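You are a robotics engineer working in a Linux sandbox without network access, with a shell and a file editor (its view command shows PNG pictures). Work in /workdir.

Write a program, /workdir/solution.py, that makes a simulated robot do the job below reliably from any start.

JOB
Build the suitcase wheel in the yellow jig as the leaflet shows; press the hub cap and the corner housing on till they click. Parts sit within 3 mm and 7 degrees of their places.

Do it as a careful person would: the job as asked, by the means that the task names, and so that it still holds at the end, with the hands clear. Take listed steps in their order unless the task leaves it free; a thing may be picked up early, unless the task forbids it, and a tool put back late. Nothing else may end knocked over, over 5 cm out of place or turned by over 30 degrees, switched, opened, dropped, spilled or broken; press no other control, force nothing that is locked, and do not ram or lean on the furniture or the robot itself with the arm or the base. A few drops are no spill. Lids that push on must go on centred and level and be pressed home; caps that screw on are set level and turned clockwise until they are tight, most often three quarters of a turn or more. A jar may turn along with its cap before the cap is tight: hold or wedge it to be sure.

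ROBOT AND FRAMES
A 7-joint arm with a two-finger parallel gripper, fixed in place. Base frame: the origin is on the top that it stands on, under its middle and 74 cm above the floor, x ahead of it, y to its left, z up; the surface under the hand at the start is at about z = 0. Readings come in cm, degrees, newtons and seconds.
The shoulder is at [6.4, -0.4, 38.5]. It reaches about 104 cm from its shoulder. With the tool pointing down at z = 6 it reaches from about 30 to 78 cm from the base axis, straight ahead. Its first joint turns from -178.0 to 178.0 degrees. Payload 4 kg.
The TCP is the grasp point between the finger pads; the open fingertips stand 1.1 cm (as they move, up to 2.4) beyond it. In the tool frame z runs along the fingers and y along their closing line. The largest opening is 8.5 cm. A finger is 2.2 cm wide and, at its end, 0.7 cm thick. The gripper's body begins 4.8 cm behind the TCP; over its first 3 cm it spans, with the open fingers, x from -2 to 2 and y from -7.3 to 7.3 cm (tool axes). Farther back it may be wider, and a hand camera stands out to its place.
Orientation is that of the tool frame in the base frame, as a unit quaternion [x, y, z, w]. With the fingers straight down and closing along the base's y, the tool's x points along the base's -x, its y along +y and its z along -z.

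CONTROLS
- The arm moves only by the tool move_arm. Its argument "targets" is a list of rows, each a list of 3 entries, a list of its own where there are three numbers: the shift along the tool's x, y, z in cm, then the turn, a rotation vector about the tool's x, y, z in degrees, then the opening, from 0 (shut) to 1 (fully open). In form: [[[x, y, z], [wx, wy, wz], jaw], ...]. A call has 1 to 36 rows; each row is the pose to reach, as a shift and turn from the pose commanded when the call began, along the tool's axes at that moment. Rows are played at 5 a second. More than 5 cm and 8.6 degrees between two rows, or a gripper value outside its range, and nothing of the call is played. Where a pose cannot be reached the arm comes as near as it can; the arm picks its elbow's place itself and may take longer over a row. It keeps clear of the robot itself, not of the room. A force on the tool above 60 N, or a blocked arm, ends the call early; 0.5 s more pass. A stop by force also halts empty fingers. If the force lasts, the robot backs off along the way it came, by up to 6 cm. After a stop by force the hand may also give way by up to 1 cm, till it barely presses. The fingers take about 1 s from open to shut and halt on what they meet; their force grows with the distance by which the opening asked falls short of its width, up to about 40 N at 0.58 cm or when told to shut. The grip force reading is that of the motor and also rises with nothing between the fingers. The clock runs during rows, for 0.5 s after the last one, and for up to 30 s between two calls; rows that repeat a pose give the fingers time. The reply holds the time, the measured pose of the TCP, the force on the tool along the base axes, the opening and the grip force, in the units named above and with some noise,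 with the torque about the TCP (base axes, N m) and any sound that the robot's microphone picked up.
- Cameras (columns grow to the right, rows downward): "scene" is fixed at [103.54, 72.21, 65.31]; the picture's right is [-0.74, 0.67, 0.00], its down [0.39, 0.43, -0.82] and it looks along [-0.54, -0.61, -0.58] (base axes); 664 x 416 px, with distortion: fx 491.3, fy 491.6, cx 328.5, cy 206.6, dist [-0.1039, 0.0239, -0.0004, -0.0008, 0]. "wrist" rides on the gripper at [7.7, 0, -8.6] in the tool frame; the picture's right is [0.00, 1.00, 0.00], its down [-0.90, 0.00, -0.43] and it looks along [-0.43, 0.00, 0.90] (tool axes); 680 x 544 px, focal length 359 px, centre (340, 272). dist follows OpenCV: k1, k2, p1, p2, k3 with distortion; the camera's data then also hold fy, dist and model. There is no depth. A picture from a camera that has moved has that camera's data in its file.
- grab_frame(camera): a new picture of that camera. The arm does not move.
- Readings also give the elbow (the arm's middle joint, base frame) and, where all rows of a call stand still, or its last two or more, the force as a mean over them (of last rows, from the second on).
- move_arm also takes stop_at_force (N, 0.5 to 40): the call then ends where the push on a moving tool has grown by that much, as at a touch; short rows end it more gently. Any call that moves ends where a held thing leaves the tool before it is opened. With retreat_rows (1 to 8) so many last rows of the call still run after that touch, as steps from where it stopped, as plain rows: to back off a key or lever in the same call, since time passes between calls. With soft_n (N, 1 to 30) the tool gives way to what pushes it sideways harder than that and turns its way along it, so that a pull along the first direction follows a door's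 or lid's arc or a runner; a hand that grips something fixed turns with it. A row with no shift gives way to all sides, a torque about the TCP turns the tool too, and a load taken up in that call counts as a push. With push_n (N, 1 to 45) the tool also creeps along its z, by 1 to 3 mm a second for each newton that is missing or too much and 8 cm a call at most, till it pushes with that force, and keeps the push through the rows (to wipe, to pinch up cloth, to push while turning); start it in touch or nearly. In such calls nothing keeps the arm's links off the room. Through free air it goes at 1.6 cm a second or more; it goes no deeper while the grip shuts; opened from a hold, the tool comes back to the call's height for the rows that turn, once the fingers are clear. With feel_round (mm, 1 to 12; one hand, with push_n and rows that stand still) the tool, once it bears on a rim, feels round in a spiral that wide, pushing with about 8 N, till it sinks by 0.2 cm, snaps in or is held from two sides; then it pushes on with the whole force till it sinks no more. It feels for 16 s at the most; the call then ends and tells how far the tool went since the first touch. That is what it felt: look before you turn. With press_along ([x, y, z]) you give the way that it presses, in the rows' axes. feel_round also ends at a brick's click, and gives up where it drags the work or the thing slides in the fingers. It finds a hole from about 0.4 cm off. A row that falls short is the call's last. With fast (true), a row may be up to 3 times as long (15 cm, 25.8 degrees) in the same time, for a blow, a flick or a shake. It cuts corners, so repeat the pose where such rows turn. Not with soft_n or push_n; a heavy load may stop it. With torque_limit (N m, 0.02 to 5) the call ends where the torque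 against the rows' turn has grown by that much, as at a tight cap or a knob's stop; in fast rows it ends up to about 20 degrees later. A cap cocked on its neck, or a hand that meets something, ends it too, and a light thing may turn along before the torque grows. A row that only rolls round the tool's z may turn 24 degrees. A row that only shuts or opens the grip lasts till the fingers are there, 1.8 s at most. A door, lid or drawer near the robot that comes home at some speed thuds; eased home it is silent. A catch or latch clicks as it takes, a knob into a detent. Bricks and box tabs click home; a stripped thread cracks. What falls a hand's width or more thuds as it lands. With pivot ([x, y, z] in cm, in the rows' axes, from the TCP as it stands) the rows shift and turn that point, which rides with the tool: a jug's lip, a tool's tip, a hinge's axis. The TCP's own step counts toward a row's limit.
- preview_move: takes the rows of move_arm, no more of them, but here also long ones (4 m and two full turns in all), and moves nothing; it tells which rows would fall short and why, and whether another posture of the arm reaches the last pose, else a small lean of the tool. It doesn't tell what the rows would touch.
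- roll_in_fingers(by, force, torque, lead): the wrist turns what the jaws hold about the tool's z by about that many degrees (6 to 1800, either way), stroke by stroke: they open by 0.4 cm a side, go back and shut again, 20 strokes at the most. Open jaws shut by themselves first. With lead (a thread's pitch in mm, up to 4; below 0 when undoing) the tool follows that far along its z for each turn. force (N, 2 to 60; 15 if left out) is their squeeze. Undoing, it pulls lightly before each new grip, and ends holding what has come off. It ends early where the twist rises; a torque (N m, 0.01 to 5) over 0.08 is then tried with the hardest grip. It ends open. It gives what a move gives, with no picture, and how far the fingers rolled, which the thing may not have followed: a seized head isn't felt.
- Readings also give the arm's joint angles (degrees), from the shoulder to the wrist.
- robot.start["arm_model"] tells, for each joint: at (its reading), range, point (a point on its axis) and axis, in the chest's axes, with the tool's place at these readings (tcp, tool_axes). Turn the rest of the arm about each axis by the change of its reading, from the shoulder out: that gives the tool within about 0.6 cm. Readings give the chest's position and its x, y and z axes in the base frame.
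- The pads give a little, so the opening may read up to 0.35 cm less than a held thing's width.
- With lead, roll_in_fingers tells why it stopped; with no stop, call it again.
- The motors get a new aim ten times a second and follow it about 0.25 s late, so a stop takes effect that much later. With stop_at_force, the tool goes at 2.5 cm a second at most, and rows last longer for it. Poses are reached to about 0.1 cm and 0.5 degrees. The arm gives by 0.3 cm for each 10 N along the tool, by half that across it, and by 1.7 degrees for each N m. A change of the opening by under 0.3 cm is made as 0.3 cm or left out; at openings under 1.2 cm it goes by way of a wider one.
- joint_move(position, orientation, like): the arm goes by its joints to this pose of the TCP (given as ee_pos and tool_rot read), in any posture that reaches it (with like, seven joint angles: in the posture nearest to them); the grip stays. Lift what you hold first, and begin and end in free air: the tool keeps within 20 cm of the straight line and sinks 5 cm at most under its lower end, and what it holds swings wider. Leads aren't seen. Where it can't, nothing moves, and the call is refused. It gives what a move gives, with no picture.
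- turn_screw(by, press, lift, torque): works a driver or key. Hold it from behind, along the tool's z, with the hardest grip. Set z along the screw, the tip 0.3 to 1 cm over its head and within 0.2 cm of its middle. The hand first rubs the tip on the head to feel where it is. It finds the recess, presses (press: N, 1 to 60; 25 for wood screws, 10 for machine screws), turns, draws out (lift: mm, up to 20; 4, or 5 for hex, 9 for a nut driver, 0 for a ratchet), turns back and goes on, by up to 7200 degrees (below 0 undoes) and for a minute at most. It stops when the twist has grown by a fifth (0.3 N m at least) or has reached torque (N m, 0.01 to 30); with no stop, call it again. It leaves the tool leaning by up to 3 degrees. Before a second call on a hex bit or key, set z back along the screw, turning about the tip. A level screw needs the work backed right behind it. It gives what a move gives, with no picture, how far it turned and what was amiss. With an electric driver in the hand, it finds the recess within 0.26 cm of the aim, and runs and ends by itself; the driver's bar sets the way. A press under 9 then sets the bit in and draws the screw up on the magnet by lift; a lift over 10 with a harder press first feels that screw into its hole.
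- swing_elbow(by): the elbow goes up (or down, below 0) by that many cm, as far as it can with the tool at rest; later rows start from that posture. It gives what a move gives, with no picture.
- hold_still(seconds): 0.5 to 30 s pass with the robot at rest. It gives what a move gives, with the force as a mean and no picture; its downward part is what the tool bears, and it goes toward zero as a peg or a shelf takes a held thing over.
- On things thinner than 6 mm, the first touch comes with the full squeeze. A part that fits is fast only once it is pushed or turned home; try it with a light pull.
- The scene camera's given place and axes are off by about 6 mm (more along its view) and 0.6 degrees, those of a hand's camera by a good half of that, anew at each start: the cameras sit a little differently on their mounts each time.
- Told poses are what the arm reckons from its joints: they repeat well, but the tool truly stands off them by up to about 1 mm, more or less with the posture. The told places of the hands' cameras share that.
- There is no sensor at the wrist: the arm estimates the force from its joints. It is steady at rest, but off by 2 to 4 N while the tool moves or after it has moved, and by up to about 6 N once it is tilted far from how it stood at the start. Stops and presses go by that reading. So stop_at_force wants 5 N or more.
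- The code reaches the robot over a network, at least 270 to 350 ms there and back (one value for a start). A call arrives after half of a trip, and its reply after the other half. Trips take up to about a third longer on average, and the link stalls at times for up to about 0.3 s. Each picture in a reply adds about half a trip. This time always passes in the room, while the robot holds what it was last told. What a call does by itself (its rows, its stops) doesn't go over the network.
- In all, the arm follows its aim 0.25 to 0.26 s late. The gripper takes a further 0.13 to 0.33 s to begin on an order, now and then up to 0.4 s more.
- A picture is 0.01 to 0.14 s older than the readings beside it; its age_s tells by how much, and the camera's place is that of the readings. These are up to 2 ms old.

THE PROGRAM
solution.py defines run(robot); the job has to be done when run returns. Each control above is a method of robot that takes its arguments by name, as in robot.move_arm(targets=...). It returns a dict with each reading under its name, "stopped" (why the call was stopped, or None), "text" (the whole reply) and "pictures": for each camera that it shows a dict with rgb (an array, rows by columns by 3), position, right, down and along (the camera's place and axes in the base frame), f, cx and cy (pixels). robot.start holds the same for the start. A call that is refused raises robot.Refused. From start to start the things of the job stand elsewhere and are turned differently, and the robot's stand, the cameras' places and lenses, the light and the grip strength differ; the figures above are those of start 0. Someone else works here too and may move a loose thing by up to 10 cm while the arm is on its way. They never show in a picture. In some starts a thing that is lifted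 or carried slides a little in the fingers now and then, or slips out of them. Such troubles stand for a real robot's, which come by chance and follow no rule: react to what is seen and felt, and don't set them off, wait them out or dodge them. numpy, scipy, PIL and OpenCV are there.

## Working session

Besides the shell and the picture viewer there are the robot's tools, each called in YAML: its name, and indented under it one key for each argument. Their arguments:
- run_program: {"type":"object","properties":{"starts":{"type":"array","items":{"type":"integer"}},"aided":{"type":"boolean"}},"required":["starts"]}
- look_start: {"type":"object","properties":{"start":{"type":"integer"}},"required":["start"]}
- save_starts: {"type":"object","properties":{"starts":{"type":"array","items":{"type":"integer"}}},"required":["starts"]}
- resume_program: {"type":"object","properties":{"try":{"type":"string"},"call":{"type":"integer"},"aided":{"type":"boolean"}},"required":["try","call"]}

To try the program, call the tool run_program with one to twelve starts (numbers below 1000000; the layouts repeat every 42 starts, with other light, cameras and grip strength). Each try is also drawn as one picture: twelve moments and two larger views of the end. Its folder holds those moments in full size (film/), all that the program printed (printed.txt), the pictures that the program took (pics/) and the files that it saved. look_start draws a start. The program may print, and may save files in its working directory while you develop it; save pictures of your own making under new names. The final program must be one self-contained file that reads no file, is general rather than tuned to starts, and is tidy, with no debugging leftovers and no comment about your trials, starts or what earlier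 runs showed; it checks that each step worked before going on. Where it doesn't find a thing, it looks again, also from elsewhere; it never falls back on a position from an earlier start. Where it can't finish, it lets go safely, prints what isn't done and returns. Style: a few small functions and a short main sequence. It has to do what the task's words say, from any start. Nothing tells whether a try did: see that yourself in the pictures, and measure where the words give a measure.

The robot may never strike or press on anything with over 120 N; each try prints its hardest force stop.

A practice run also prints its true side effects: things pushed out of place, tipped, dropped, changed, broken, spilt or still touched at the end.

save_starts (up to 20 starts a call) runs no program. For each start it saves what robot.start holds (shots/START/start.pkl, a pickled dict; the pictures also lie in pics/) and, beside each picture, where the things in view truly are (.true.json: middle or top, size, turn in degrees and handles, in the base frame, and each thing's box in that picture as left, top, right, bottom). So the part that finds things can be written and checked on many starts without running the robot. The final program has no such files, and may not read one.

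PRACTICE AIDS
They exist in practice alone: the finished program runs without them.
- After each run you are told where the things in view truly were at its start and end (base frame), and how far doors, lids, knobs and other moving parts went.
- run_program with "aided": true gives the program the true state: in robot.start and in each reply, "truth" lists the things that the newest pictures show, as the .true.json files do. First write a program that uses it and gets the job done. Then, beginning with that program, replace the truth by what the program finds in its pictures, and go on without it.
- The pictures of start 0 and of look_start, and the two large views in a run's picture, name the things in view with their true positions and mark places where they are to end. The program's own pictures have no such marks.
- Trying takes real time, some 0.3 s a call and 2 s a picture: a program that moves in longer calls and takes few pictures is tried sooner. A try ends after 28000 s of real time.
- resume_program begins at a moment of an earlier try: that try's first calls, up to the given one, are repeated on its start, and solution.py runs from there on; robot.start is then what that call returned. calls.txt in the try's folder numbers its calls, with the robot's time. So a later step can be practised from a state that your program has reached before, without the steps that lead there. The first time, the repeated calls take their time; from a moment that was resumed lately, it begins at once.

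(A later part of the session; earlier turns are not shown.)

```bash
cd /workdir; ls; cat build.sh; wc -l src/*.py; ls runs | tail -40
```

```text
build.sh
lib0.py
pics
runs
shots
solution.py
src
start0
tools
view
#!/bin/bash
cd /workdir; cat src/[a-z]_*.py > solution.py
if [ -n "$1" ]; then cat tools/dev_tail.py >> solution.py; fi
if [ -n "$2" ]; then cat "$2" >> solution.py; fi
  152 src/a_geom.py
  111 src/b_models.py
  213 src/c_vision.py
  143 src/d_arm.py
  204 src/e_find.py
  154 src/f_plan.py
  300 src/g_work.py
    7 src/z_main.py
 1284 total
017_start7
017_start9
018_start10
018_start13
018_start15
018_start16
018_start17
018_start18
018_start19
018_start20
018_start22
018_start23
018_start24
018_start8
019_start1
019_start26
019_start27
019_start28
019_start29
019_start30
019_start31
019_start7
020_start1
020_start10
020_start2
020_start25
020_start4
020_start7
021_start0
021_start11
021_start12
021_start13
021_start14
021_start15
021_start3
021_start4
021_start5
021_start6
021_start8
021_start9
```

```bash
cd /workdir; cat src/a_geom.py src/b_models.py
```

```text
"""Builds the suitcase wheel in its jig: pin, wheel, bearing, fork, bearing, wheel, hub cap, corner housing.

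Parts are found by colour, and measured on the table, in the hand and in the jig by fitting their shapes to the
edges in the hand camera's pictures. Lengths are in cm, angles in degrees, forces in N.
"""
from dataclasses import dataclass, replace
from functools import cache, cached_property
from itertools import product

import cv2
import numpy as np
from scipy.ndimage import gaussian_filter1d
from scipy.optimize import minimize
from scipy.spatial.transform import Rotation

# ---------------------------------------------------------------- poses (4 x 4, cm and degrees)


def pose(x=0.0, y=0.0, z=0.0, rx=0.0, ry=0.0, rz=0.0):
    """A shift and a rotation vector as one matrix."""
    matrix = np.eye(4)
    matrix[:3, :3] = cv2.Rodrigues(np.radians([rx, ry, rz]))[0]
    matrix[:3, 3] = x, y, z
    return matrix


def coordinates(matrix):
    """The six arguments of pose() that give this matrix."""
    return np.r_[matrix[:3, 3], Rotation.from_matrix(matrix[:3, :3]).as_rotvec(degrees=True)]


def apply(matrix, points):
    return np.asarray(points, float) @ matrix[:3, :3].T + matrix[:3, 3]


inv = np.linalg.inv
norm = np.linalg.norm


def yaw_of(matrix):
    return np.degrees(np.arctan2(matrix[1, 0], matrix[0, 0]))


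def lean_of(matrix):
    """How far the z axis is from pointing straight up."""
    return np.degrees(np.arccos(np.clip(matrix[2, 2], -1, 1)))


def righting(up):
    """The least turn that makes this direction point up."""
    axis = np.cross(up, (0, 0, 1)) + (0, 1e-9, 0)
    return pose(0, 0, 0, *axis / norm(axis) * np.degrees(np.arccos(up[2] / norm(up))))


def wrap(angle):
    return (angle + 180) % 360 - 180


# ---------------------------------------------------------------- shapes


class Prism:
    """A convex outline drawn out from low to high along an axis; with low == high, a mere marking."""

    def __init__(self, outline, low, high, axis=2):
        self.outline, self.low, self.high = np.array(outline, float), low, high
        self.axes = np.roll(np.eye(3), -1 - axis, 0)
        side = np.roll(self.outline, -1, 0) - self.outline
        outward = np.c_[side[:, 1], -side[:, 0]] / norm(side, axis=1)[:, None]
        self.normals = np.vstack([outward @ self.axes[:2], self.axes[2], -self.axes[2]])
        self.offsets = np.r_[(outward * self.outline).sum(1), high, -low]

    def distance(self, points):
        return (points @ self.normals.T - self.offsets).max(-1)

    def hides(self, points, eye):
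        """Whether the solid stands between each point and the eye."""
        if self.high == self.low:
            return np.zeros(len(points), bool)
        rate = (eye - points) @ self.normals.T + 1e-12
        cross = (self.offsets - 0.02 - points @ self.normals.T) / rate
        enter = np.where(rate < 0, cross, 0).max(1)
        return enter < np.where(rate > 0, cross, 1).min(1)

    def segments(self, eye):
        low, high = (np.c_[self.outline, np.full(len(self.outline), h)] for h in (self.low, self.high))
        rims = [(high, np.roll(high, -1, 0))]
        return rims + [(low, np.roll(low, -1, 0)), (low, high)] if self.high > self.low else rims

    @cached_property
    def skeleton(self):
        """The corners, and points all along the edges."""
        corners = [np.c_[self.outline, [height] * len(self.outline)] @ self.axes for height in (self.low, self.high)]
        return np.vstack(corners + [self.edges(np.full(3, 99.0), 0.4)[0]])

    def edges(self, eye, step):
        """Points along the edges, with the edges' directions."""
        points, tangents = [np.zeros((0, 3))], [np.zeros((0, 3))]
        for starts, ends in self.segments(self.axes @ eye):
            for start, end in zip(starts, ends):
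                count = int(norm(end - start) / step)
                points.append(start + np.outer((np.arange(count) + 1) / (count + 1), end - start))
                tangents.append(np.tile(end - start, (count, 1)))
        return np.vstack(points) @ self.axes, np.vstack(tangents) @ self.axes


class Drum(Prism):
    """A cylinder; with low == high, a circle on a face."""

    def __init__(self, radius, low, high, at=(0, 0), axis=2):
        self.radius, self.at = radius, np.array(at, float)
        super().__init__(self.at + radius * circle(16), low, high, axis)

    def segments(self, eye):
        toward = eye[:2] - self.at
        spread = np.arccos(min(1, self.radius / norm(toward)))
        angles = np.arctan2(toward[1], toward[0]) + np.array([-spread, spread])
        flanks = self.at + self.radius * np.c_[np.cos(angles), np.sin(angles)]
        return [(np.c_[flanks, [self.low] * 2], np.c_[flanks, [self.high] * 2])]

    def edges(self, eye, step):
        points, tangents = super().edges(eye, step)
        spokes = circle(max(12, int(6.3 * self.radius / step)))
        for height in {self.low, self.high}:
            points = np.vstack([points, np.c_[self.at + self.radius * spokes, [height] * len(spokes)] @ self.axes])
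            tangents = np.vstack([tangents, np.c_[-spokes[:, 1], spokes[:, 0], [0] * len(spokes)] @ self.axes])
        return points, tangents


def circle(count):
    angles = np.arange(count) * 2 * np.pi / count
    return np.c_[np.cos(angles), np.sin(angles)]


def box(x0, x1, y0, y1, z0, z1):
    return Prism([(x0, y0), (x1, y0), (x1, y1), (x0, y1)], z0, z1)


def ring(radius, height, at=(0, 0), axis=2):
    return Drum(radius, height, height, at, axis)


def rings(radii, height):
    return [ring(radius, height) for radius in radii]


def hidden(shapes, points, eye):
    return np.any([shape.hides(points, eye) for shape in shapes], axis=0)


def skeleton(shapes):
    return np.vstack([shape.skeleton for shape in shapes])


# ---------------------------------------------------------------- what the things look like

PLATE_TOP, PIN_TIP, WHEEL_TOP = 0.8, 6.65, 2.72
JIG_BODY = [box(-6, 13.5, -5.5, 5.5, 0.06, PLATE_TOP), box(-2.99, 2.68, -2.79, 2.79, PLATE_TOP, 1.42), ring(0.85, 1.42),
            box(3, 3.68, -0.77, 2.77, PLATE_TOP, 1.9),
            box(3, 3.68, -1.55, -0.77, PLATE_TOP, 3.75), box(3, 3.68, 2.77, 3.55, PLATE_TOP, 3.75)]
JIG_FITTINGS = [box(-0.27, 7.27, -5.11, -3.69, 0.82, 0.82),
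                *[ring(0.37, 0.92, (x, y)) for x in (-5, 12.5) for y in (-4.5, 4.5)],
                *[Drum(0.39, 1.42, 5.62, (-2.44, y)) for y in (-1.7, 1.7)],
                *[ring(0.2, 6.22, (-2.44, y)) for y in (-1.7, 1.7)]]
JIG = JIG_BODY + JIG_FITTINGS
TYRE, GREY_FACE, RED_FACE = Drum(2.48, 0.27, 1.03), (2.0, 0.99), (2.0, 1.83, 1.21, 0.32)
HOUSING_SIDE = [(1, -2.78), (2.61, -2.78), (4.6, -1.65), (4.78, -1.14), (4.78, 2.78), (1, 2.78)]
BOARD = [box(-8.3, 6.7, -3.5, 3.5, 0, 0.8), box(-0.7, 2.1, -1.3, 1.5, 0.8, 1.7), Drum(0.25, 1.7, 2.5)]
ROBOT_BASE = [box(-14, 13, -14, 22, 4, 9.8)]
LEAFLET = [box(-21, 21, 0, 0.5, height, height + 2) for height in range(0, 30, 2)]
LEAFLET_LEAN = 28
LEAFLET_PRINT = {
    (0.62, 0.42, 0.2): [(-18, 22.3), (-15.5, 21.3), (-12, 21.8), (-7.5, 4.3), (-1, 3.1), (2.5, 3.1), (3, 4.6),
                        (7.5, 2.5), (7.5, 5), (7.5, 7.3), (17.5, 2.5), (17.5, 5), (17.5, 7.3), (11, 7.6)],
    (0.2, 0.28, 0.45): [(-12, 4.3), (-1.3, 5.5), (0.3, 7), (14.3, 4.7), (14.3, 6.3)],
    (1.0, 1.0, 1.05): [(5.4, 2.5), (5.4, 5), (5.4, 7.3), (19.5, 2.5), (19.5, 7), (8, 0.6), (17, 0.6), (-9.3, 6.8),
                       (3, 7.3), (-15, 19), (-12, 25), (-7, 2.1), (-7.5, 7.3), (-18, 14), (-18, 25.5)],
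}


@dataclass(eq=False)
class Part:
    """A part in its own frame, whose z is up when it is mounted; the jig's origin lies under its pocket."""
    name: str
    shapes: list
    seat: tuple                     # its origin in the jig when mounted
    stroke: float                   # how far from its seat it meets the pin, the pocket or the stem
    width: float                    # between the pads
    band: tuple                     # the heights that the pads cover
    patch: tuple                    # the colour that gives it away, and the least and greatest length of that patch
    mark: tuple                     # colour, radius and height of a circle on it that tells it from the others
    handles: list                   # to turn it over: frames with y between the pads, each with its width
    rests: list                     # the directions in it that point up when it lies still, from upright on
    height: float = 0               # of its origin where it waits
    grip: tuple = None              # x, y and turn of the place to take it, unless it is round
    side: tuple = (0, 0, 1)         # from where it is put on
    clicks: bool = False

    @cached_property
    def points(self):
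        return skeleton(self.shapes)


ON_RIM = [(0, 0, 1), (1, 0, 0), (-1, 0, 0), (0, 0, -1)]
PIN = Part("axle pin", [Drum(0.8, 0, 0.21), Drum(0.295, 0.21, 5.12), ring(0.16, 5.42)],
           (0, 0, 1.2), 0.25, 0.6, (2.9, 5.4), ("steel", 1, 12), ("grey", 0.55, 0.2),
           [(pose(z=2.2), 0.6), (pose(z=3.2), 0.6), (pose(z=4.2), 0.6)], [(0, 0, 1), (1, 0, -0.1), (-1, 0, -0.1)])
GREY_WHEEL = Part("lower wheel", [TYRE, *rings(GREY_FACE, 1.3), *rings(RED_FACE, 0)],
                  (0, 0, 1.42), 5.23, 5, (0.25, 1.1), ("black", 4.2, 7), ("grey", 1.5, 1.3), [(pose(z=0.65), 5)], ON_RIM)
RED_WHEEL = replace(GREY_WHEEL, name="upper wheel", shapes=[TYRE, *rings(RED_FACE, 1.3), *rings(GREY_FACE, 0)],
                    seat=(0, 0, 4.5), stroke=1.65, mark=("red", 1.52, 1.3))
LOWER_BEARING = Part("lower bearing", [Drum(0.93, 0, 0.6), *rings((0.785, 0.487, 0.305), 0.6)],
                     (0, 0, 2.2), 4.45, 1.9, (0.0, 0.6), ("blue", 0.9, 2.6), ("blue", 0.63, 0.6), [(pose(z=0.3), 1.9)], ON_RIM)
UPPER_BEARING = replace(LOWER_BEARING, name="upper bearing", seat=(0, 0, 4.4), stroke=2.25)
CAP = Part("hub cap", [Drum(1.085, 0, 0.87), ring(0.95, 1.1), ring(0.3, 0)],
           (0, 0, 5.82), 0.83, 2.2, (0.0, 0.9), ("red", 1.6, 3.6), ("red", 0.4, 1.1), [(pose(z=0.45), 2.2)], ON_RIM,
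           clicks=True)
FORK = Part("wheel fork",
            [Drum(1.06, -0.79, 0.79), ring(0.3, 0.79), ring(0.3, -0.79),
             Prism([(0.3, -0.98), (3, -0.3), (3, 2.12), (0.3, 0.76)], -0.72, 0.72),
             Drum(1.66, 3.19, 3.81, (1, 0), 0), ring(1.51, 3, (1, 0), 0), Drum(0.39, 3.81, 5.75, (1, 0), 0),
             ring(0.19, 6.19, (1, 0), 0)],
            (0, 0, 3.6), 3.85, 2.12, (-0.5, 0.8), ("black", 4.2, 9), ("black", 0.7, 0.8),
            [(pose(5.2, 1, rx=roll), 0.8) for roll in range(0, 180, 10)],
            [(0.19, 0.06, 0.98), (-0.11, 0.99, 0), (0.42, -0.91, 0), (0.19, 0.06, -0.98)], height=2.5, grip=(0.3, 0.07, 14))
HOUSING = Part("corner housing",
               [Drum(1.6, 0, 0.6, axis=0), ring(0.44, 0, axis=0), box(0.6, 0.99, -2.78, 2.78, -2.78, 2.78),
                Drum(0.845, 0.99, 2.99, axis=0), ring(0.44, 2.99, axis=0), Prism(HOUSING_SIDE, -2.78, -2.42),
                Prism([(-y, x) for x, y in HOUSING_SIDE], 2.42, 2.78, 1)],
               (3.8, 1, 3.65), 2.4, 5.6, (-1.7, 2.0), ("blue", 4.5, 13), ("blue", 0.1, 0),
               [(pose(0.8), 5.6), (pose(0.8, rx=90), 5.6)], [(0, 0, 1), (1, 0, 0), (0, -1, 0)],
               height=2.8, grip=(1.4, 0, 0), side=(1, 0, 0), clicks=True)
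STEPS = [PIN, GREY_WHEEL, LOWER_BEARING, FORK, UPPER_BEARING, RED_WHEEL, CAP, HOUSING]

CAMERA_IN_TOOL = pose(7.7, 0, -8.6, ry=-25.48) @ pose(rz=90)
FULL_GAP = 8.5


def fingertip(gap):
    """How far the fingertips stand beyond the TCP at this opening."""
    return np.sqrt(5.749 ** 2 - (gap / 2 - 0.57) ** 2) - 3.27


def pads(gap):
    tip, inner = fingertip(gap), gap / 2
    face = [(tip - 3.75, -1.1), (tip - 0.4, -1.1), (tip, -0.7), (tip, 0.7), (tip - 0.4, 1.1), (tip - 3.75, 1.1)]
    return [Prism(face, *sorted(side * (inner + np.array(layer))), 1)
            for side in (-1, 1) for layer in ((0.01, 0.16), (0.16, 0.675))]


def fingers(gap):
    """The pads, fingers and links with a little to spare, and the gripper's body."""
    tip, inner = fingertip(gap), gap / 2
    links = [(min(inner, 2.5), -8), (7.3, -8), (inner + 3.2, tip - 4.6), (inner + 2, tip - 3.75), (inner, tip - 3.75)]
    return [box(-1.15, 1.15, inner - 0.05, inner + 0.75, tip - 3.8, tip + 0.03),
            box(-1.15, 1.15, -inner - 0.75, -inner + 0.05, tip - 3.8, tip + 0.03),
            box(-0.85, 0.85, inner, inner + 1.6, tip - 3.8, tip - 0.5),
            box(-0.85, 0.85, -inner - 1.6, -inner, tip - 3.8, tip - 0.5),
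            Prism(links, -2, 2, 0), Prism([(-y, z) for y, z in links[::-1]], -2, 2, 0),
            box(-3, 3, -4.3, 4.3, -9, -6.2)]


WRIST = [box(3, 10.3, -2.7, 2.7, -13, -7), Drum(4.8, -17, -7.5), Drum(9, -31, -17)]
```

```bash
cd /workdir; cat src/c_vision.py
```

```text
# ---------------------------------------------------------------- pictures


class Picture:
    """One picture without distortion, its colours given as multiples of the table's.

    For the hand's camera, hand leads from the camera's told place to the tool, and mount from there to its true place."""

    def __init__(self, data, table=None, hand=np.eye(4), mount=np.eye(4)):
        self.data = data
        self.focal = np.array([data["f"], data.get("fy", data["f"])])
        self.centre = np.array([data["cx"], data["cy"]]) - 0.5
        rgb = data["rgb"]
        if "dist" in data:
            lens = np.vstack([np.c_[np.diag(self.focal), self.centre], [0, 0, 1]])
            rgb = cv2.undistort(rgb, lens, np.asarray(data["dist"], float))
        self.table = table_colour(rgb) if table is None else table
        self.tones = (rgb / self.table).astype(np.float32)
        axes = Rotation.from_matrix(np.c_[data["right"], data["down"], data["along"]])
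        self.tool = pose(*data["position"], *axes.as_rotvec(degrees=True)) @ hand
        self.camera = self.tool @ mount
        self.screens, self.heeded = [], np.ones(rgb.shape[:2], np.float32)

    def ignore(self, mask):
        """From now on the edges under this mask do not count."""
        self.heeded[mask] = self.slopes[mask] = 0

    def project(self, points):
        """Pixels of points given in the camera's frame."""
        return points[..., :2] / np.maximum(points[..., 2:], 0.1) * self.focal + self.centre

    def pixels(self, points):
        return self.project(apply(inv(self.camera), points))

    def shows(self, pixels, margin=3):
        return ((pixels > margin) & (pixels < np.array(self.tones.shape[1::-1]) - 1 - margin)).all(-1)

    def onto(self, pixels, height):
        """Where the rays through these pixels meet a level plane."""
        rays = np.c_[(pixels - self.centre) / self.focal, np.ones(len(pixels))] @ self.camera[:3, :3].T
        eye = self.camera[:3, 3]
        return (eye + rays * ((height - eye[2]) / np.minimum(rays[:, 2:], -0.05)))[:, :2]

    def cover(self, things, margin):
        """A mask of the pixels that these (shapes, place) pairs take up."""
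        mask = np.zeros(self.tones.shape[:2], np.uint8)
        for shapes, place in things:
            for shape in shapes:
                points = apply(inv(self.camera) @ place, shape.skeleton)
                if (points[:, 2] > 0.5).any():
                    pixels = np.clip(self.project(points[points[:, 2] > 0.5]), -9000, 9000)
                    cv2.fillConvexPoly(mask, cv2.convexHull(pixels.astype(np.int32)), 1)
        return cv2.dilate(mask, np.ones((2 * margin + 1,) * 2, np.uint8)) > 0

    @cached_property
    def slopes(self):
        """The products of the colour gradients, from which the contrast across any direction follows."""
        smooth = cv2.GaussianBlur(self.tones, (0, 0), 0.8)
        du, dv = (cv2.Sobel(smooth, -1, *order, scale=1 / 8) for order in ((1, 0), (0, 1)))
        return np.dstack([(du * du).sum(2), (du * dv).sum(2), (dv * dv).sum(2)])

    @cached_property
    def gleam(self):
        """How much each pixel belongs to a narrow bright or bluish streak, as on a steel rod that lies down."""
        blueness = cv2.GaussianBlur(2 * self.tones[..., 2] - self.tones[..., 0], (0, 0), 1.2)
        streaks = cv2.morphologyEx(blueness, cv2.MORPH_TOPHAT, cv2.getStructuringElement(cv2.MORPH_ELLIPSE, (15, 15)))
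        return cv2.GaussianBlur(np.tanh(streaks / 0.25), (0, 0), 1.2)

    @cached_property
    def colours(self):
        red, green, blue = cv2.GaussianBlur(self.tones, (0, 0), 0.8).transpose(2, 0, 1)
        return {"yellow": (blue < 0.58 * red) & (green > 0.7 * red) & (red > 0.4),
                "red": (green < 0.7 * red) & (blue > 0.8 * green) & (red > 0.3),
                "blue": blue - red > 0.05 + 0.16 * red,
                "black": (np.maximum(red, blue) < 0.55) & (blue - red < 0.1) & (red - blue < 0.06),
                "grey": (green > 0.88 * red) & (blue > 0.85 * red) & (blue < 1.45 * red) & (red > 0.25),
                "steel": self.slopes[..., 0] + self.slopes[..., 2] > 0.025 ** 2,
                "gleam": self.gleam > 0.2}


def table_colour(rgb):
    """The table is the large, pale, warm surface."""
    pixels = rgb[::4, ::4].reshape(-1, 3).astype(float)
    pale = pixels[(pixels.min(1) > 0.62 * pixels.max(1)) & (pixels.sum(1) > 0.75 * np.percentile(pixels.sum(1), 90))]
    return np.median(pale if len(pale) else pixels, 0) + 1e-3


def sample(image, pixels, how=cv2.INTER_LINEAR):
    pixels = pixels.astype(np.float32)
    return cv2.remap(image, pixels[..., 0], pixels[..., 1], how, borderMode=cv2.BORDER_REPLICATE)


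def patches(picture, colour, within=True):
    """The outline of each connected patch of a colour."""
    mask = (picture.colours[colour] & within).astype(np.uint8)
    mask = cv2.morphologyEx(mask, cv2.MORPH_CLOSE, np.ones((3, 3), np.uint8))
    outlines, _ = cv2.findContours(mask, cv2.RETR_LIST, cv2.CHAIN_APPROX_NONE)
    return [outline[:, 0] for outline in outlines if cv2.contourArea(outline, oriented=True) < -12]


def footprint(picture, outline, height):
    """Centre, length, breadth and direction of a patch that lies at this height."""
    centre, (length, breadth), angle = cv2.minAreaRect(picture.onto(outline, height).astype(np.float32))
    return np.array(centre), max(length, breadth), min(length, breadth), angle + 90 * (length < breadth)


# ---------------------------------------------------------------- fitting shapes to the edges in pictures


def visible_edges(picture, shapes, view, spacing=3):
    """Edge points of shapes that stand at view in the camera's frame, with their pixels and normals in the picture."""
    eye = inv(view)[:3, 3]
    step = spacing * norm(eye) / picture.focal[0]
    points, tangents = map(np.vstack, zip(*(shape.edges(eye, step) for shape in shapes)))
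    seen = apply(view, points)
    pixels = picture.project(seen)
    keep = picture.shows(pixels) & (seen[:, 2] > 1) & ~hidden(shapes, points, eye)
    for others, place in picture.screens:
        if others is not shapes or not np.allclose(inv(picture.camera) @ place, view, atol=1.2):
            back = inv(place) @ picture.camera
            keep[keep] = ~hidden(others, apply(back, seen[keep]), back[:3, 3])
    along = picture.project(apply(view, points + 1e-3 * tangents))[keep] - pixels[keep]
    return points[keep], pixels[keep], along[:, ::-1] * (-1, 1) / (norm(along, axis=1)[:, None] + 1e-12)


def edge_mask(picture, things, margin):
    """A mask of the pixels near the visible edges of these (shapes, place) pairs."""
    mask = np.zeros(picture.tones.shape[:2], np.uint8)
    for shapes, place in things:
        _, pixels, _ = visible_edges(picture, shapes, inv(picture.camera) @ place, spacing=1.5)
        mask[tuple(pixels.round().astype(int).T[::-1])] = 1
    return cv2.dilate(mask, np.ones((2 * margin + 1,) * 2, np.uint8)) > 0


def nearest_edges(picture, pixels, normals, reach):
    """How far along its normal each pixel has an edge, and how far that edge can be trusted."""
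    if not len(pixels):
        return np.zeros(0), np.zeros(0)
    steps = np.arange(-reach - 3, reach + 3.01, 0.5)
    lines = pixels[:, None] + steps[:, None] * normals[:, None]
    sideways = normals[:, None, ::-1] * (-1, 1)
    profiles = sum(sample(picture.tones, lines + k * sideways, cv2.INTER_CUBIC) for k in (-1, 0, 1)) / 3
    contrast = 2 * norm(gaussian_filter1d(profiles, 1.4, axis=1, order=1), axis=2)
    before, here, after, steps = contrast[:, :-2], contrast[:, 1:-1], contrast[:, 2:], steps[1:-1]
    merit = (here > before) * (here >= after) * (abs(steps) <= reach) * np.sqrt(here) * np.exp(-(steps / reach) ** 2)
    peak = np.arange(len(pixels)), merit.argmax(1)
    between = (after - before)[peak] / np.maximum((2 * here - before - after)[peak], 1e-9) / 4
    offsets = steps[peak[1]] + np.clip(between, -0.3, 0.3)
    trust = (merit[peak] > 0) * np.clip((here[peak] - 0.015) / 0.045, 0, 1) / (1 + (offsets / (0.3 * reach)) ** 2)
    return offsets, trust * sample(picture.heeded, (pixels + offsets[:, None] * normals)[None])[0]


def refine(pictures, shapes, guess, spread, pivot=np.eye(4), reaches=(4, 3, 2, 2, 2)):
    """The pose near guess that fits the pictures best, and the share of its edges that they bear out.

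    spread tells how far the guess may be off, in the coordinates of the frame pivot of the shapes."""
    start, back, scaled = guess @ pivot, inv(pivot), np.zeros(6)
    for reach in reaches:
        stiffness, pull, trusts = np.eye(6), -scaled, [np.zeros(5)]
        places = [start @ pose(*(scaled + nudge) * spread) @ back for nudge in 1e-3 * np.eye(7, 6, -1)]
        for picture in pictures:
            view, *nudged = inv(picture.camera) @ places
            points, pixels, normals = visible_edges(picture, shapes, view)
            offsets, trust = nearest_edges(picture, pixels, normals, reach)
            rates = np.array([((picture.project(apply(other, points)) - pixels) * normals).sum(1) for other in nudged]) / 1e-3
            stiffness, pull = stiffness + (rates * trust) @ rates.T, pull + rates @ (trust * offsets)
            trusts.append(trust)
        scaled = scaled + np.linalg.solve(stiffness, pull)
    return start @ pose(*scaled * spread) @ back, np.concatenate(trusts).mean()


def best(fits):
    """Of these (pose, match) pairs, the one that matches best."""
    return max(fits, key=lambda pair: pair[1], default=(None, 0))


def ranked(fits):
    return sorted(fits, key=lambda pair: -pair[1])


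def likeness(picture, shapes, place, shifts):
    """How well the edges in the picture match the shapes, moved from place by each of the shifts."""
    _, pixels, normals = visible_edges(picture, shapes, inv(picture.camera) @ place, spacing=5)
    if len(pixels) < 8:
        return np.zeros(len(shifts))
    moves = picture.pixels(place[:3, 3] + shifts) - picture.pixels(place[:3, 3])
    uu, uv, vv = sample(picture.slopes, pixels + moves[:, None], cv2.INTER_NEAREST).transpose(2, 0, 1)
    nu, nv = normals.T
    across = uu * nu * nu + 2 * uv * nu * nv + vv * nv * nv
    return (np.tanh(np.sqrt(abs(across)) / 0.08) * (across / (uu + vv + 1e-4)) ** 2).sum(1) / (len(pixels) + 8)


def shifted(pictures, shapes, place, shifts):
    """The pose moved by the shift that matches the pictures best, and how well."""
    scores = sum(likeness(picture, shapes, place, shifts) for picture in pictures)
    return pose(*shifts[scores.argmax()]) @ place, scores.max()


def search(picture, shapes, guesses, radius):
    """The best of these poses, each shifted across the line of sight by up to radius."""
    step = 1.5 * abs(inv(picture.camera) @ guesses[0])[2, 3] / picture.focal[0]
    span = np.arange(-radius, radius + step / 15, step)
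    shifts = np.dstack(np.meshgrid(span, span)).reshape(-1, 2) @ picture.camera[:3, :2].T
    return best(shifted([picture], shapes, guess, shifts) for guess in guesses)[0]


def at_height(picture, place, height):
    """The pose moved along the line of sight to this height."""
    moved = place.copy()
    moved[:3, 3] = *picture.onto(picture.pixels(place[None, :3, 3]), height)[0], height
    return moved
```

```bash
cd /workdir; cat src/d_arm.py src/e_find.py
```

```text
# ---------------------------------------------------------------- the arm

SHOULDER, UPPER_ARM, FOREARM, HAND = np.array([6.0, 0, 38.5]), 42.1, 31.4, 31.0
FLIP = pose(rx=180)


class Trouble(Exception):
    """A step did not work."""


def heading(point):
    return np.degrees(np.arctan2(point[1], point[0] - SHOULDER[0]))


def raised(place, by):
    return pose(z=by) @ place


def backed(tool, by):
    return tool @ pose(z=-by)


def slope_of(tool):
    """How far the fingers are from pointing straight down."""
    return 180 - lean_of(tool)


def polar(tool):
    """Radius, heading, height, lean (two angles) and twist; at no twist the camera is on the far side of the hand."""
    turn = heading(tool[:3, 3])
    local = pose(rz=-turn) @ pose(-SHOULDER[0]) @ tool @ FLIP
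    lean = np.array([-local[1, 2], local[0, 2]]) * lean_of(local) / (norm(local[:2, 2]) + 1e-12)
    return np.r_[local[0, 3], turn, local[2, 3], lean, yaw_of(pose(0, 0, 0, *-lean) @ local)]


def from_polar(radius, turn, height, lean_x, lean_y, twist):
    return pose(SHOULDER[0], rz=turn) @ pose(radius, 0, height, lean_x, lean_y) @ pose(rz=twist) @ FLIP


def arc(start, end, step=4.0):
    """Poses from one set of polar coordinates to another, round the robot's base."""
    change = abs(end - start)
    length = norm([change[0], change[2], np.radians(change[1]) * max(start[0], end[0])])
    count = int(max(length / step, (change[1] + change[5] + norm(change[3:5])) / 7)) + 1
    return [from_polar(*between) for between in np.linspace(start, end, count + 1)[1:]]


def line(start, end, step):
    change = coordinates(inv(start) @ end)
    count = int(max(norm(change[:3]) / step, norm(change[3:]) / 7)) + 1
    return [start @ pose(*change * k / count) for k in range(1, count + 1)]


def reachable(tool):
    """Whether the arm takes this pose with its elbow up and some room at every joint."""
    wrist = tool[:3, 3] - HAND * tool[:3, 2] - SHOULDER
    span = norm(wrist)
    if not 26.5 < span < 71.3 or abs(polar(tool)[5]) > 140:
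        return False
    slope = np.arcsin(wrist[2] / span) - np.arccos((FOREARM ** 2 + span ** 2 - UPPER_ARM ** 2) / (2 * FOREARM * span))
    forearm = np.r_[np.cos(slope) * wrist[:2] / norm(wrist[:2]), np.sin(slope)]
    return forearm @ tool[:3, 2] > np.cos(np.radians(110))


def camera_pose(target, distance, twist=0.0, slant=0.0):
    """The tool pose from which the camera looks at target, slanting back toward the hand's side by slant."""
    tool = pose(*target, rz=heading(target) + twist) @ FLIP @ pose(ry=25.48 - slant)
    return tool @ pose(*-apply(CAMERA_IN_TOOL, (0, 0, distance)))


class Arm:
    """The robot: the pose that it was last told (aim), the one that it has reached (tool), and what it holds.

    holding is the width of the part between the pads, held that part's pose in the tool's frame."""

    def __init__(self, robot):
        self.robot, self.jaw, self.mount, self.table = robot, 1.0, CAMERA_IN_TOOL, None
        self.holding, self.held, self.clicked, self.bias = None, None, False, np.zeros(3)
        self.read(robot.start)
        self.aim = self.tool
        self.hand = inv(Picture(robot.start["pictures"]["wrist"]).camera) @ self.tool

    def read(self, reply):
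        self.reply, self.gap, self.force = reply, reply["finger_gap"], np.array(reply["contact_force"])
        self.tool = pose(*reply["ee_pos"] + self.bias, *Rotation.from_quat(reply["tool_rot"]).as_rotvec(degrees=True))
        self.clicked |= "snap" in reply["text"] or "click" in reply["text"]

    def follow(self, path, **options):
        """Go through these poses; False if something stopped the arm."""
        for first in range(0, len(path), 34):
            rows = [coordinates(inv(self.aim) @ place) for place in path[first:first + 34]]
            targets = [[row[:3].tolist(), row[3:].tolist(), self.jaw] for row in rows]
            self.read(self.robot.move_arm(targets=targets, **options))
            reset = self.reply["stopped"] or "commanded pose is now" in self.reply["text"]
            self.aim = self.tool if reset else path[first + len(rows) - 1]
            if self.holding and self.gap < self.holding - 0.45:
                self.holding = None
                raise Trouble("it slipped out of the fingers")
            if self.reply["stopped"]:
                return False
        if norm((self.tool - self.aim)[:3, 3]) < 0.25:
            self.aim = pose(*0.3 * (self.tool - self.aim)[:3, 3]) @ self.aim
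        return True

    def move(self, target, step=3.0, **options):
        return self.follow(line(self.aim, target, step) + [target], **options)

    def open(self, gap):
        self.jaw, self.holding = float(np.clip(gap / FULL_GAP, 0, 1)), None
        self.follow([self.aim] * 2)

    def push(self, goal, way, to_click):
        """Creep along way to goal, or till it clicks, and make up for how the arm yields to the load."""
        unloaded, left, home = self.force, (goal - self.tool)[:3, 3] @ way, 0
        for _ in range(40):
            load = self.force - unloaded
            sideways = 0.015 * (load - way * (load @ way))
            on_line = pose(*way * (0.3 - left) + sideways) @ goal
            if not self.follow([on_line @ inv(self.tool) @ self.aim]):
                break
            left = (goal - self.tool)[:3, 3] @ way
            home += self.clicked if to_click else left < 0.2
            if home == 3 - to_click or left < -0.6 or (unloaded - self.force) @ way > 41:
                break
        self.move(pose(*way * -left) @ goal, step=0.6)

    def unwind(self):
        """Lift the hand and turn the camera to its far side, where the last joint has room both ways."""
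        self.move(raised(self.aim, max(0.0, 35 - self.aim[2, 3])))
        start, last_joint = polar(self.aim), self.reply["joint angles"][6]
        start[5] = last_joint + wrap(start[5] - last_joint)
        self.follow(arc(start, start * (1, 1, 1, 0, 0, 0)))

    def look(self):
        """A picture from the hand; the readings of the tool's place are brought in line with it."""
        data = self.robot.grab_frame(camera="wrist")["pictures"]["wrist"]
        picture = Picture(data, self.table, self.hand, self.mount)
        picture.screens = [(fingers(self.gap), picture.tool)]
        drift = 0.4 * (picture.tool - self.tool)[:3, 3]
        self.bias, self.aim, self.tool = self.bias + drift, pose(*drift) @ self.aim, picture.tool
        return picture


# ---------------------------------------------------------------- finding the things


def find_mount(data, gap):
    """How the camera truly sits on the hand, told by the finger pads in its picture, and how well they match."""
    picture = Picture(data)
    guesses = [picture.camera @ pose(z=depth) @ inv(CAMERA_IN_TOOL) for depth in np.arange(-1.5, 1.6, 0.2)]
    hand, match = best(refine([picture], pads(gap), search(picture, pads(gap), [guess], 0.9), [0.3] * 3 + [0.4] * 3, reaches=(3, 2, 2, 2))
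                       for guess in guesses)
    return inv(hand) @ picture.camera, match


def jig_guesses(picture):
    """Both ways that the jig may lie in the patch of yellow that is most like its plate."""
    prints = [footprint(picture, outline, PLATE_TOP) for outline in patches(picture, "yellow")]
    prints = [(abs(length - 20) + abs(breadth - 11.5), centre, angle) for centre, length, breadth, angle in prints]
    misfit, centre, angle = min(prints, key=lambda entry: entry[0], default=(99, None, None))
    return [pose(*centre, rz=angle + turn) @ pose(-3.75) for turn in (0, 180)] if misfit < 7 else []


def find_jig(picture):
    return best(refine([picture], JIG, search(picture, JIG, [guess], 1.5), (1, 1, 1, 0.5, 0.5, 3), reaches=(9, 6, 4, 3, 2))
                for guess in jig_guesses(picture))


def find_leaflet(picture, jig):
    """The place of the leaflet's face, found by the colours of its print among the places behind the jig."""
    tones = cv2.GaussianBlur(picture.tones, (0, 0), 1.5)
    points = np.array([(u, 0, v) for spots in LEAFLET_PRINT.values() for u, v in spots])
    colours = np.array([colour for colour, spots in LEAFLET_PRINT.items() for _ in spots])
    shifts = np.dstack(np.meshgrid(np.arange(-20, 24, 0.5), np.arange(10, 32, 0.5), 0)).reshape(-1, 3) @ jig[:3, :3].T
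    fits = []
    for turn in range(-20, 21, 2):
        face = jig @ pose(rz=turn) @ pose(rx=-LEAFLET_LEAN)
        pixels = picture.pixels(apply(face, points) + shifts[:, None])
        likeness = np.maximum(1 - 2 * norm(sample(tones, pixels) - colours, axis=2), 0)
        matches = np.where(picture.shows(pixels), likeness, 0.3).mean(1)
        fits.append((pose(*shifts[matches.argmax()]) @ face, matches.max()))
    return best(fits)


def centred(picture, part, place, outline):
    """The pose shifted along the table so that the part comes to lie where the outline is."""
    for _ in range(2):
        boxes = picture.pixels(apply(place, part.points)), outline
        have, want = picture.onto(np.array([(box.min(0) + box.max(0)) / 2 for box in boxes]), place[2, 3])
        place = pose(*want - have) @ place
    return place


def share(mask, picture, place, points):
    """How many of these points of a thing fall on the mask."""
    pixels = picture.pixels(apply(place, points))
    return (picture.shows(pixels) * sample(mask.astype(np.uint8), pixels[None], cv2.INTER_NEAREST)).mean()


def marked(picture, part, place):
    """How much of the part's mark has the right colour."""
    colour, radius, height = part.mark
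    return share(picture.colours[colour], picture, place, np.c_[radius * circle(16), [height] * 16])


def suspects(picture, part, colour, free, height):
    """The patches in the free part of the picture that have the part's colour and size: outline, centre and length."""
    _, least, greatest = part.patch
    found = [(outline, *footprint(picture, outline, height)[:2]) for outline in patches(picture, colour, free)]
    return [(outline, centre, length) for outline, centre, length in found
            if least < length < greatest and 12 < norm(centre - SHOULDER[:2]) < 100]


def sight(picture, part, level, free):
    """The places in the free part of the picture where this part waits upright, each with how well it matches."""
    found, height = [], level + part.height
    for outline, centre, length in suspects(picture, part, part.patch[0], free, height + part.mark[2]):
        guesses = [centred(picture, part, pose(*centre, height, rz=turn), outline)
                   for turn in range(0, 360, 10 if part.grip else 360)]
        place = at_height(picture, search(picture, part.shapes, guesses, max(0.7, length / 4)), height)
        place, match = refine([picture], part.shapes, place, (0.3, 0.3, 0.2, 0, 0, 5 * bool(part.grip)))
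        explained = picture.cover([(part.shapes, place)], 5)[outline[:, 1], outline[:, 0]].mean()
        found.append((place, match * explained * marked(picture, part, place) * share(free, picture, place, part.points) ** 2))
    return [pair for pair in found if pair[1] > 0.33]


def resting(part, turned, spot):
    """The part, turned like this, with its middle over the spot and its lowest point on it."""
    points = apply(turned, part.points)
    return pose(*np.subtract(spot, np.r_[points[:, :2].mean(0), points[:, 2].min()])) @ turned


def overlap(picture, shapes, place, patch):
    cover = picture.cover([(shapes, place)], 0)
    return np.count_nonzero(cover & patch) / (np.count_nonzero(cover | patch) + 1)


def accounted(picture, shapes, place, patch):
    """How much of the contrast in the shapes and in the patch lies on the edges that they have at this place."""
    contrast = (picture.slopes[..., 0] + picture.slopes[..., 2]) * (picture.cover([(shapes, place)], 2) | patch)
    return contrast[edge_mask(picture, [(shapes, place)], 1)].sum() / (contrast.sum() + 1e-9)


def recognise(pictures, part, outline, level):
    """The pose, whichever way up, in which the part best explains a patch of the first picture, and how well."""
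    first, middle = pictures[0], pose(*part.points.mean(0))
    painted = replace(part, shapes=part.shapes[:-2]) if part is FORK else part
    patch = cv2.fillPoly(np.zeros(first.tones.shape[:2], np.uint8), [outline], 1)
    patch = cv2.morphologyEx(patch, cv2.MORPH_OPEN, np.ones((5, 5), np.uint8)) > 0
    outline = np.argwhere(patch)[:, ::-1] if patch.any() else outline
    centre = footprint(first, outline, level + 1)[0]

    def fit(views, place, tilt=10):
        spread = 0.5, 0.5, 0.5, tilt, tilt, 10 * bool(part.grip)
        place, match = refine(views, part.shapes, place, spread, middle, (7, 5, 4, 3, 2, 2))
        return place, match * accounted(first, part.shapes, place, patch) * overlap(first, painted.shapes, place, patch)

    def deepened(place):
        ray = np.outer(np.arange(-0.06, 0.2, 0.004), (first.camera - place @ middle)[:3, 3])
        return shifted(pictures, part.shapes, place, ray)[0]

    turns = [pose(rz=turn) @ righting(up) for up in part.rests for turn in range(0, 360, 10)]
    turns += [pose(0, 0, 0, *turn) for turn in Rotation.random(6000 if part.grip else 200, 0).as_rotvec(degrees=True)]
    guesses = [centred(first, painted, resting(part, turn, (*centre, level)), outline) for turn in turns]
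    guesses.sort(key=lambda place: -overlap(first, painted.shapes, place, patch))
    fits = ranked(fit([first], search(first, part.shapes, [place], 0.8)) for place in guesses[:300])
    place, match = best(fit(pictures, deepened(place)) for place, _ in fits[:60])
    upright, as_upright = fit(pictures, place @ middle @ inv(righting(place[2, :3])) @ inv(middle), 0)
    return (upright, as_upright) if lean_of(place) < 12 and as_upright > 0.85 * match else (place, match)


def lying_pin(pictures, outline, level):
    """The pose of a pin that lies down, found by the gleam along its shaft, and how clear that is."""
    shaft = [(-0.15, y, z) for y in (0, -0.6, 0.6) for z in np.linspace(-2.4, 2.4, 20)]
    points, weights = shaft + [(0, 0, z) for z in (-3.3, -3, 3, 3.3)], np.repeat([1, -0.3, -1], [20, 40, 4]) / 20

    def rod(x):
        return pose(*x[:3], rz=20 * x[3]) @ pose(ry=90 + 20 * x[4])

    def dullness(x):
        return -np.mean([sample(view.gleam, view.pixels(apply(rod(x), points))[None]) @ weights for view in pictures])

    prints = [(footprint(pictures[0], outline, level + height), level + height) for height in (0.6, 1.3, 2.2, 3.2)]
    starts = [np.r_[centre, height, angle / 20, 0] for (centre, _, _, angle), height in prints]
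    fits = [minimize(dullness, start, method="Nelder-Mead", options={"initial_simplex": start + 0.4 * np.eye(6, 5)})
            for start in starts]
    place, shine = best((rod(fit.x), -fit.fun) for fit in fits)
    along = np.outer(np.arange(-0.5, 0.5, 0.05), place[:3, 2])
    return best(shifted(pictures, PIN.shapes[:1], place @ end @ pose(z=-2.7), along) for end in (pose(), FLIP))[0], shine


class Bench:
    """What is known of the things on the table; astray tells whereabouts a part was dropped or put down."""

    def __init__(self, jig, leaflet):
        self.jig, self.leaflet, self.board = jig, leaflet, []
        self.loose = {part: [] for part in (HOUSING, RED_WHEEL, CAP, LOWER_BEARING, GREY_WHEEL, FORK, PIN)}
        self.mounted, self.astray = [], {}

    def stack(self):
        return [(part.shapes, self.jig @ pose(*part.seat)) for part in self.mounted]

    def surroundings(self):
        return [(LEAFLET, self.leaflet), (ROBOT_BASE, np.eye(4))]

    def fixed(self):
        return [(JIG, self.jig)] + self.surroundings() + self.stack()

    def obstacles(self):
        """Points all over the things on the table."""
        loose = [(part.shapes, place) for part, found in self.loose.items() for place, _ in found]
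        return np.vstack([apply(place, skeleton(shapes)) for shapes, place in self.fixed() + self.board + loose])

    def places(self, part):
        return next(found for kind, found in self.loose.items() if kind.shapes is part.shapes)

    def forget(self, place):
        for found in self.loose.values():
            found[:] = [pair for pair in found if norm((pair[0] - place)[:2, 3]) > 1]

    def notice(self, picture):
        """Bring the places of the loose parts up to date with a picture."""
        free = ~picture.cover(self.fixed() + picture.screens, 4)
        for part, known in self.loose.items():
            if all(step in self.mounted for step in STEPS if step.shapes is part.shapes):
                continue
            seen = sight(picture, part, self.jig[2, 3], free)
            unseen = [(place, match) for place, match in known if share(free, picture, place, part.points) < 0.99
                      and all(norm((place - other)[:2, 3]) > 1.5 for other, _ in seen)]
            known[:] = ranked(seen + unseen)
            if part is FORK and seen:
                self.board = [(BOARD, raised(known[0][0], -FORK.height))]
            free &= ~picture.cover([(part.shapes, place) for place, _ in seen] + self.board * (part is FORK), 4)

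    def strays(self, picture, part, near):
        """The patches of the part's colour that no known thing explains, the nearest first."""
        colour = "gleam" if part is PIN else part.patch[0]
        known = [(other, self.jig @ pose(*other.seat)) for other in self.mounted]
        known += [(other, place) for other, found in self.loose.items() for place, _ in found]
        alike = [(other.shapes, place) for other, place in known if colour in (other.patch[0], other.mark[0], "gleam")]
        fittings = [(JIG_FITTINGS, self.jig)] * (part is PIN)
        explained = picture.cover(alike + fittings + self.surroundings() + picture.screens, 4)
        found = suspects(picture, part, colour, ~explained, self.jig[2, 3] + 1)
        picture.ignore(explained | edge_mask(picture, [(JIG, self.jig)] * (part is PIN), 2))
        return sorted(found, key=lambda suspect: norm(suspect[1] - near[:2]))
```

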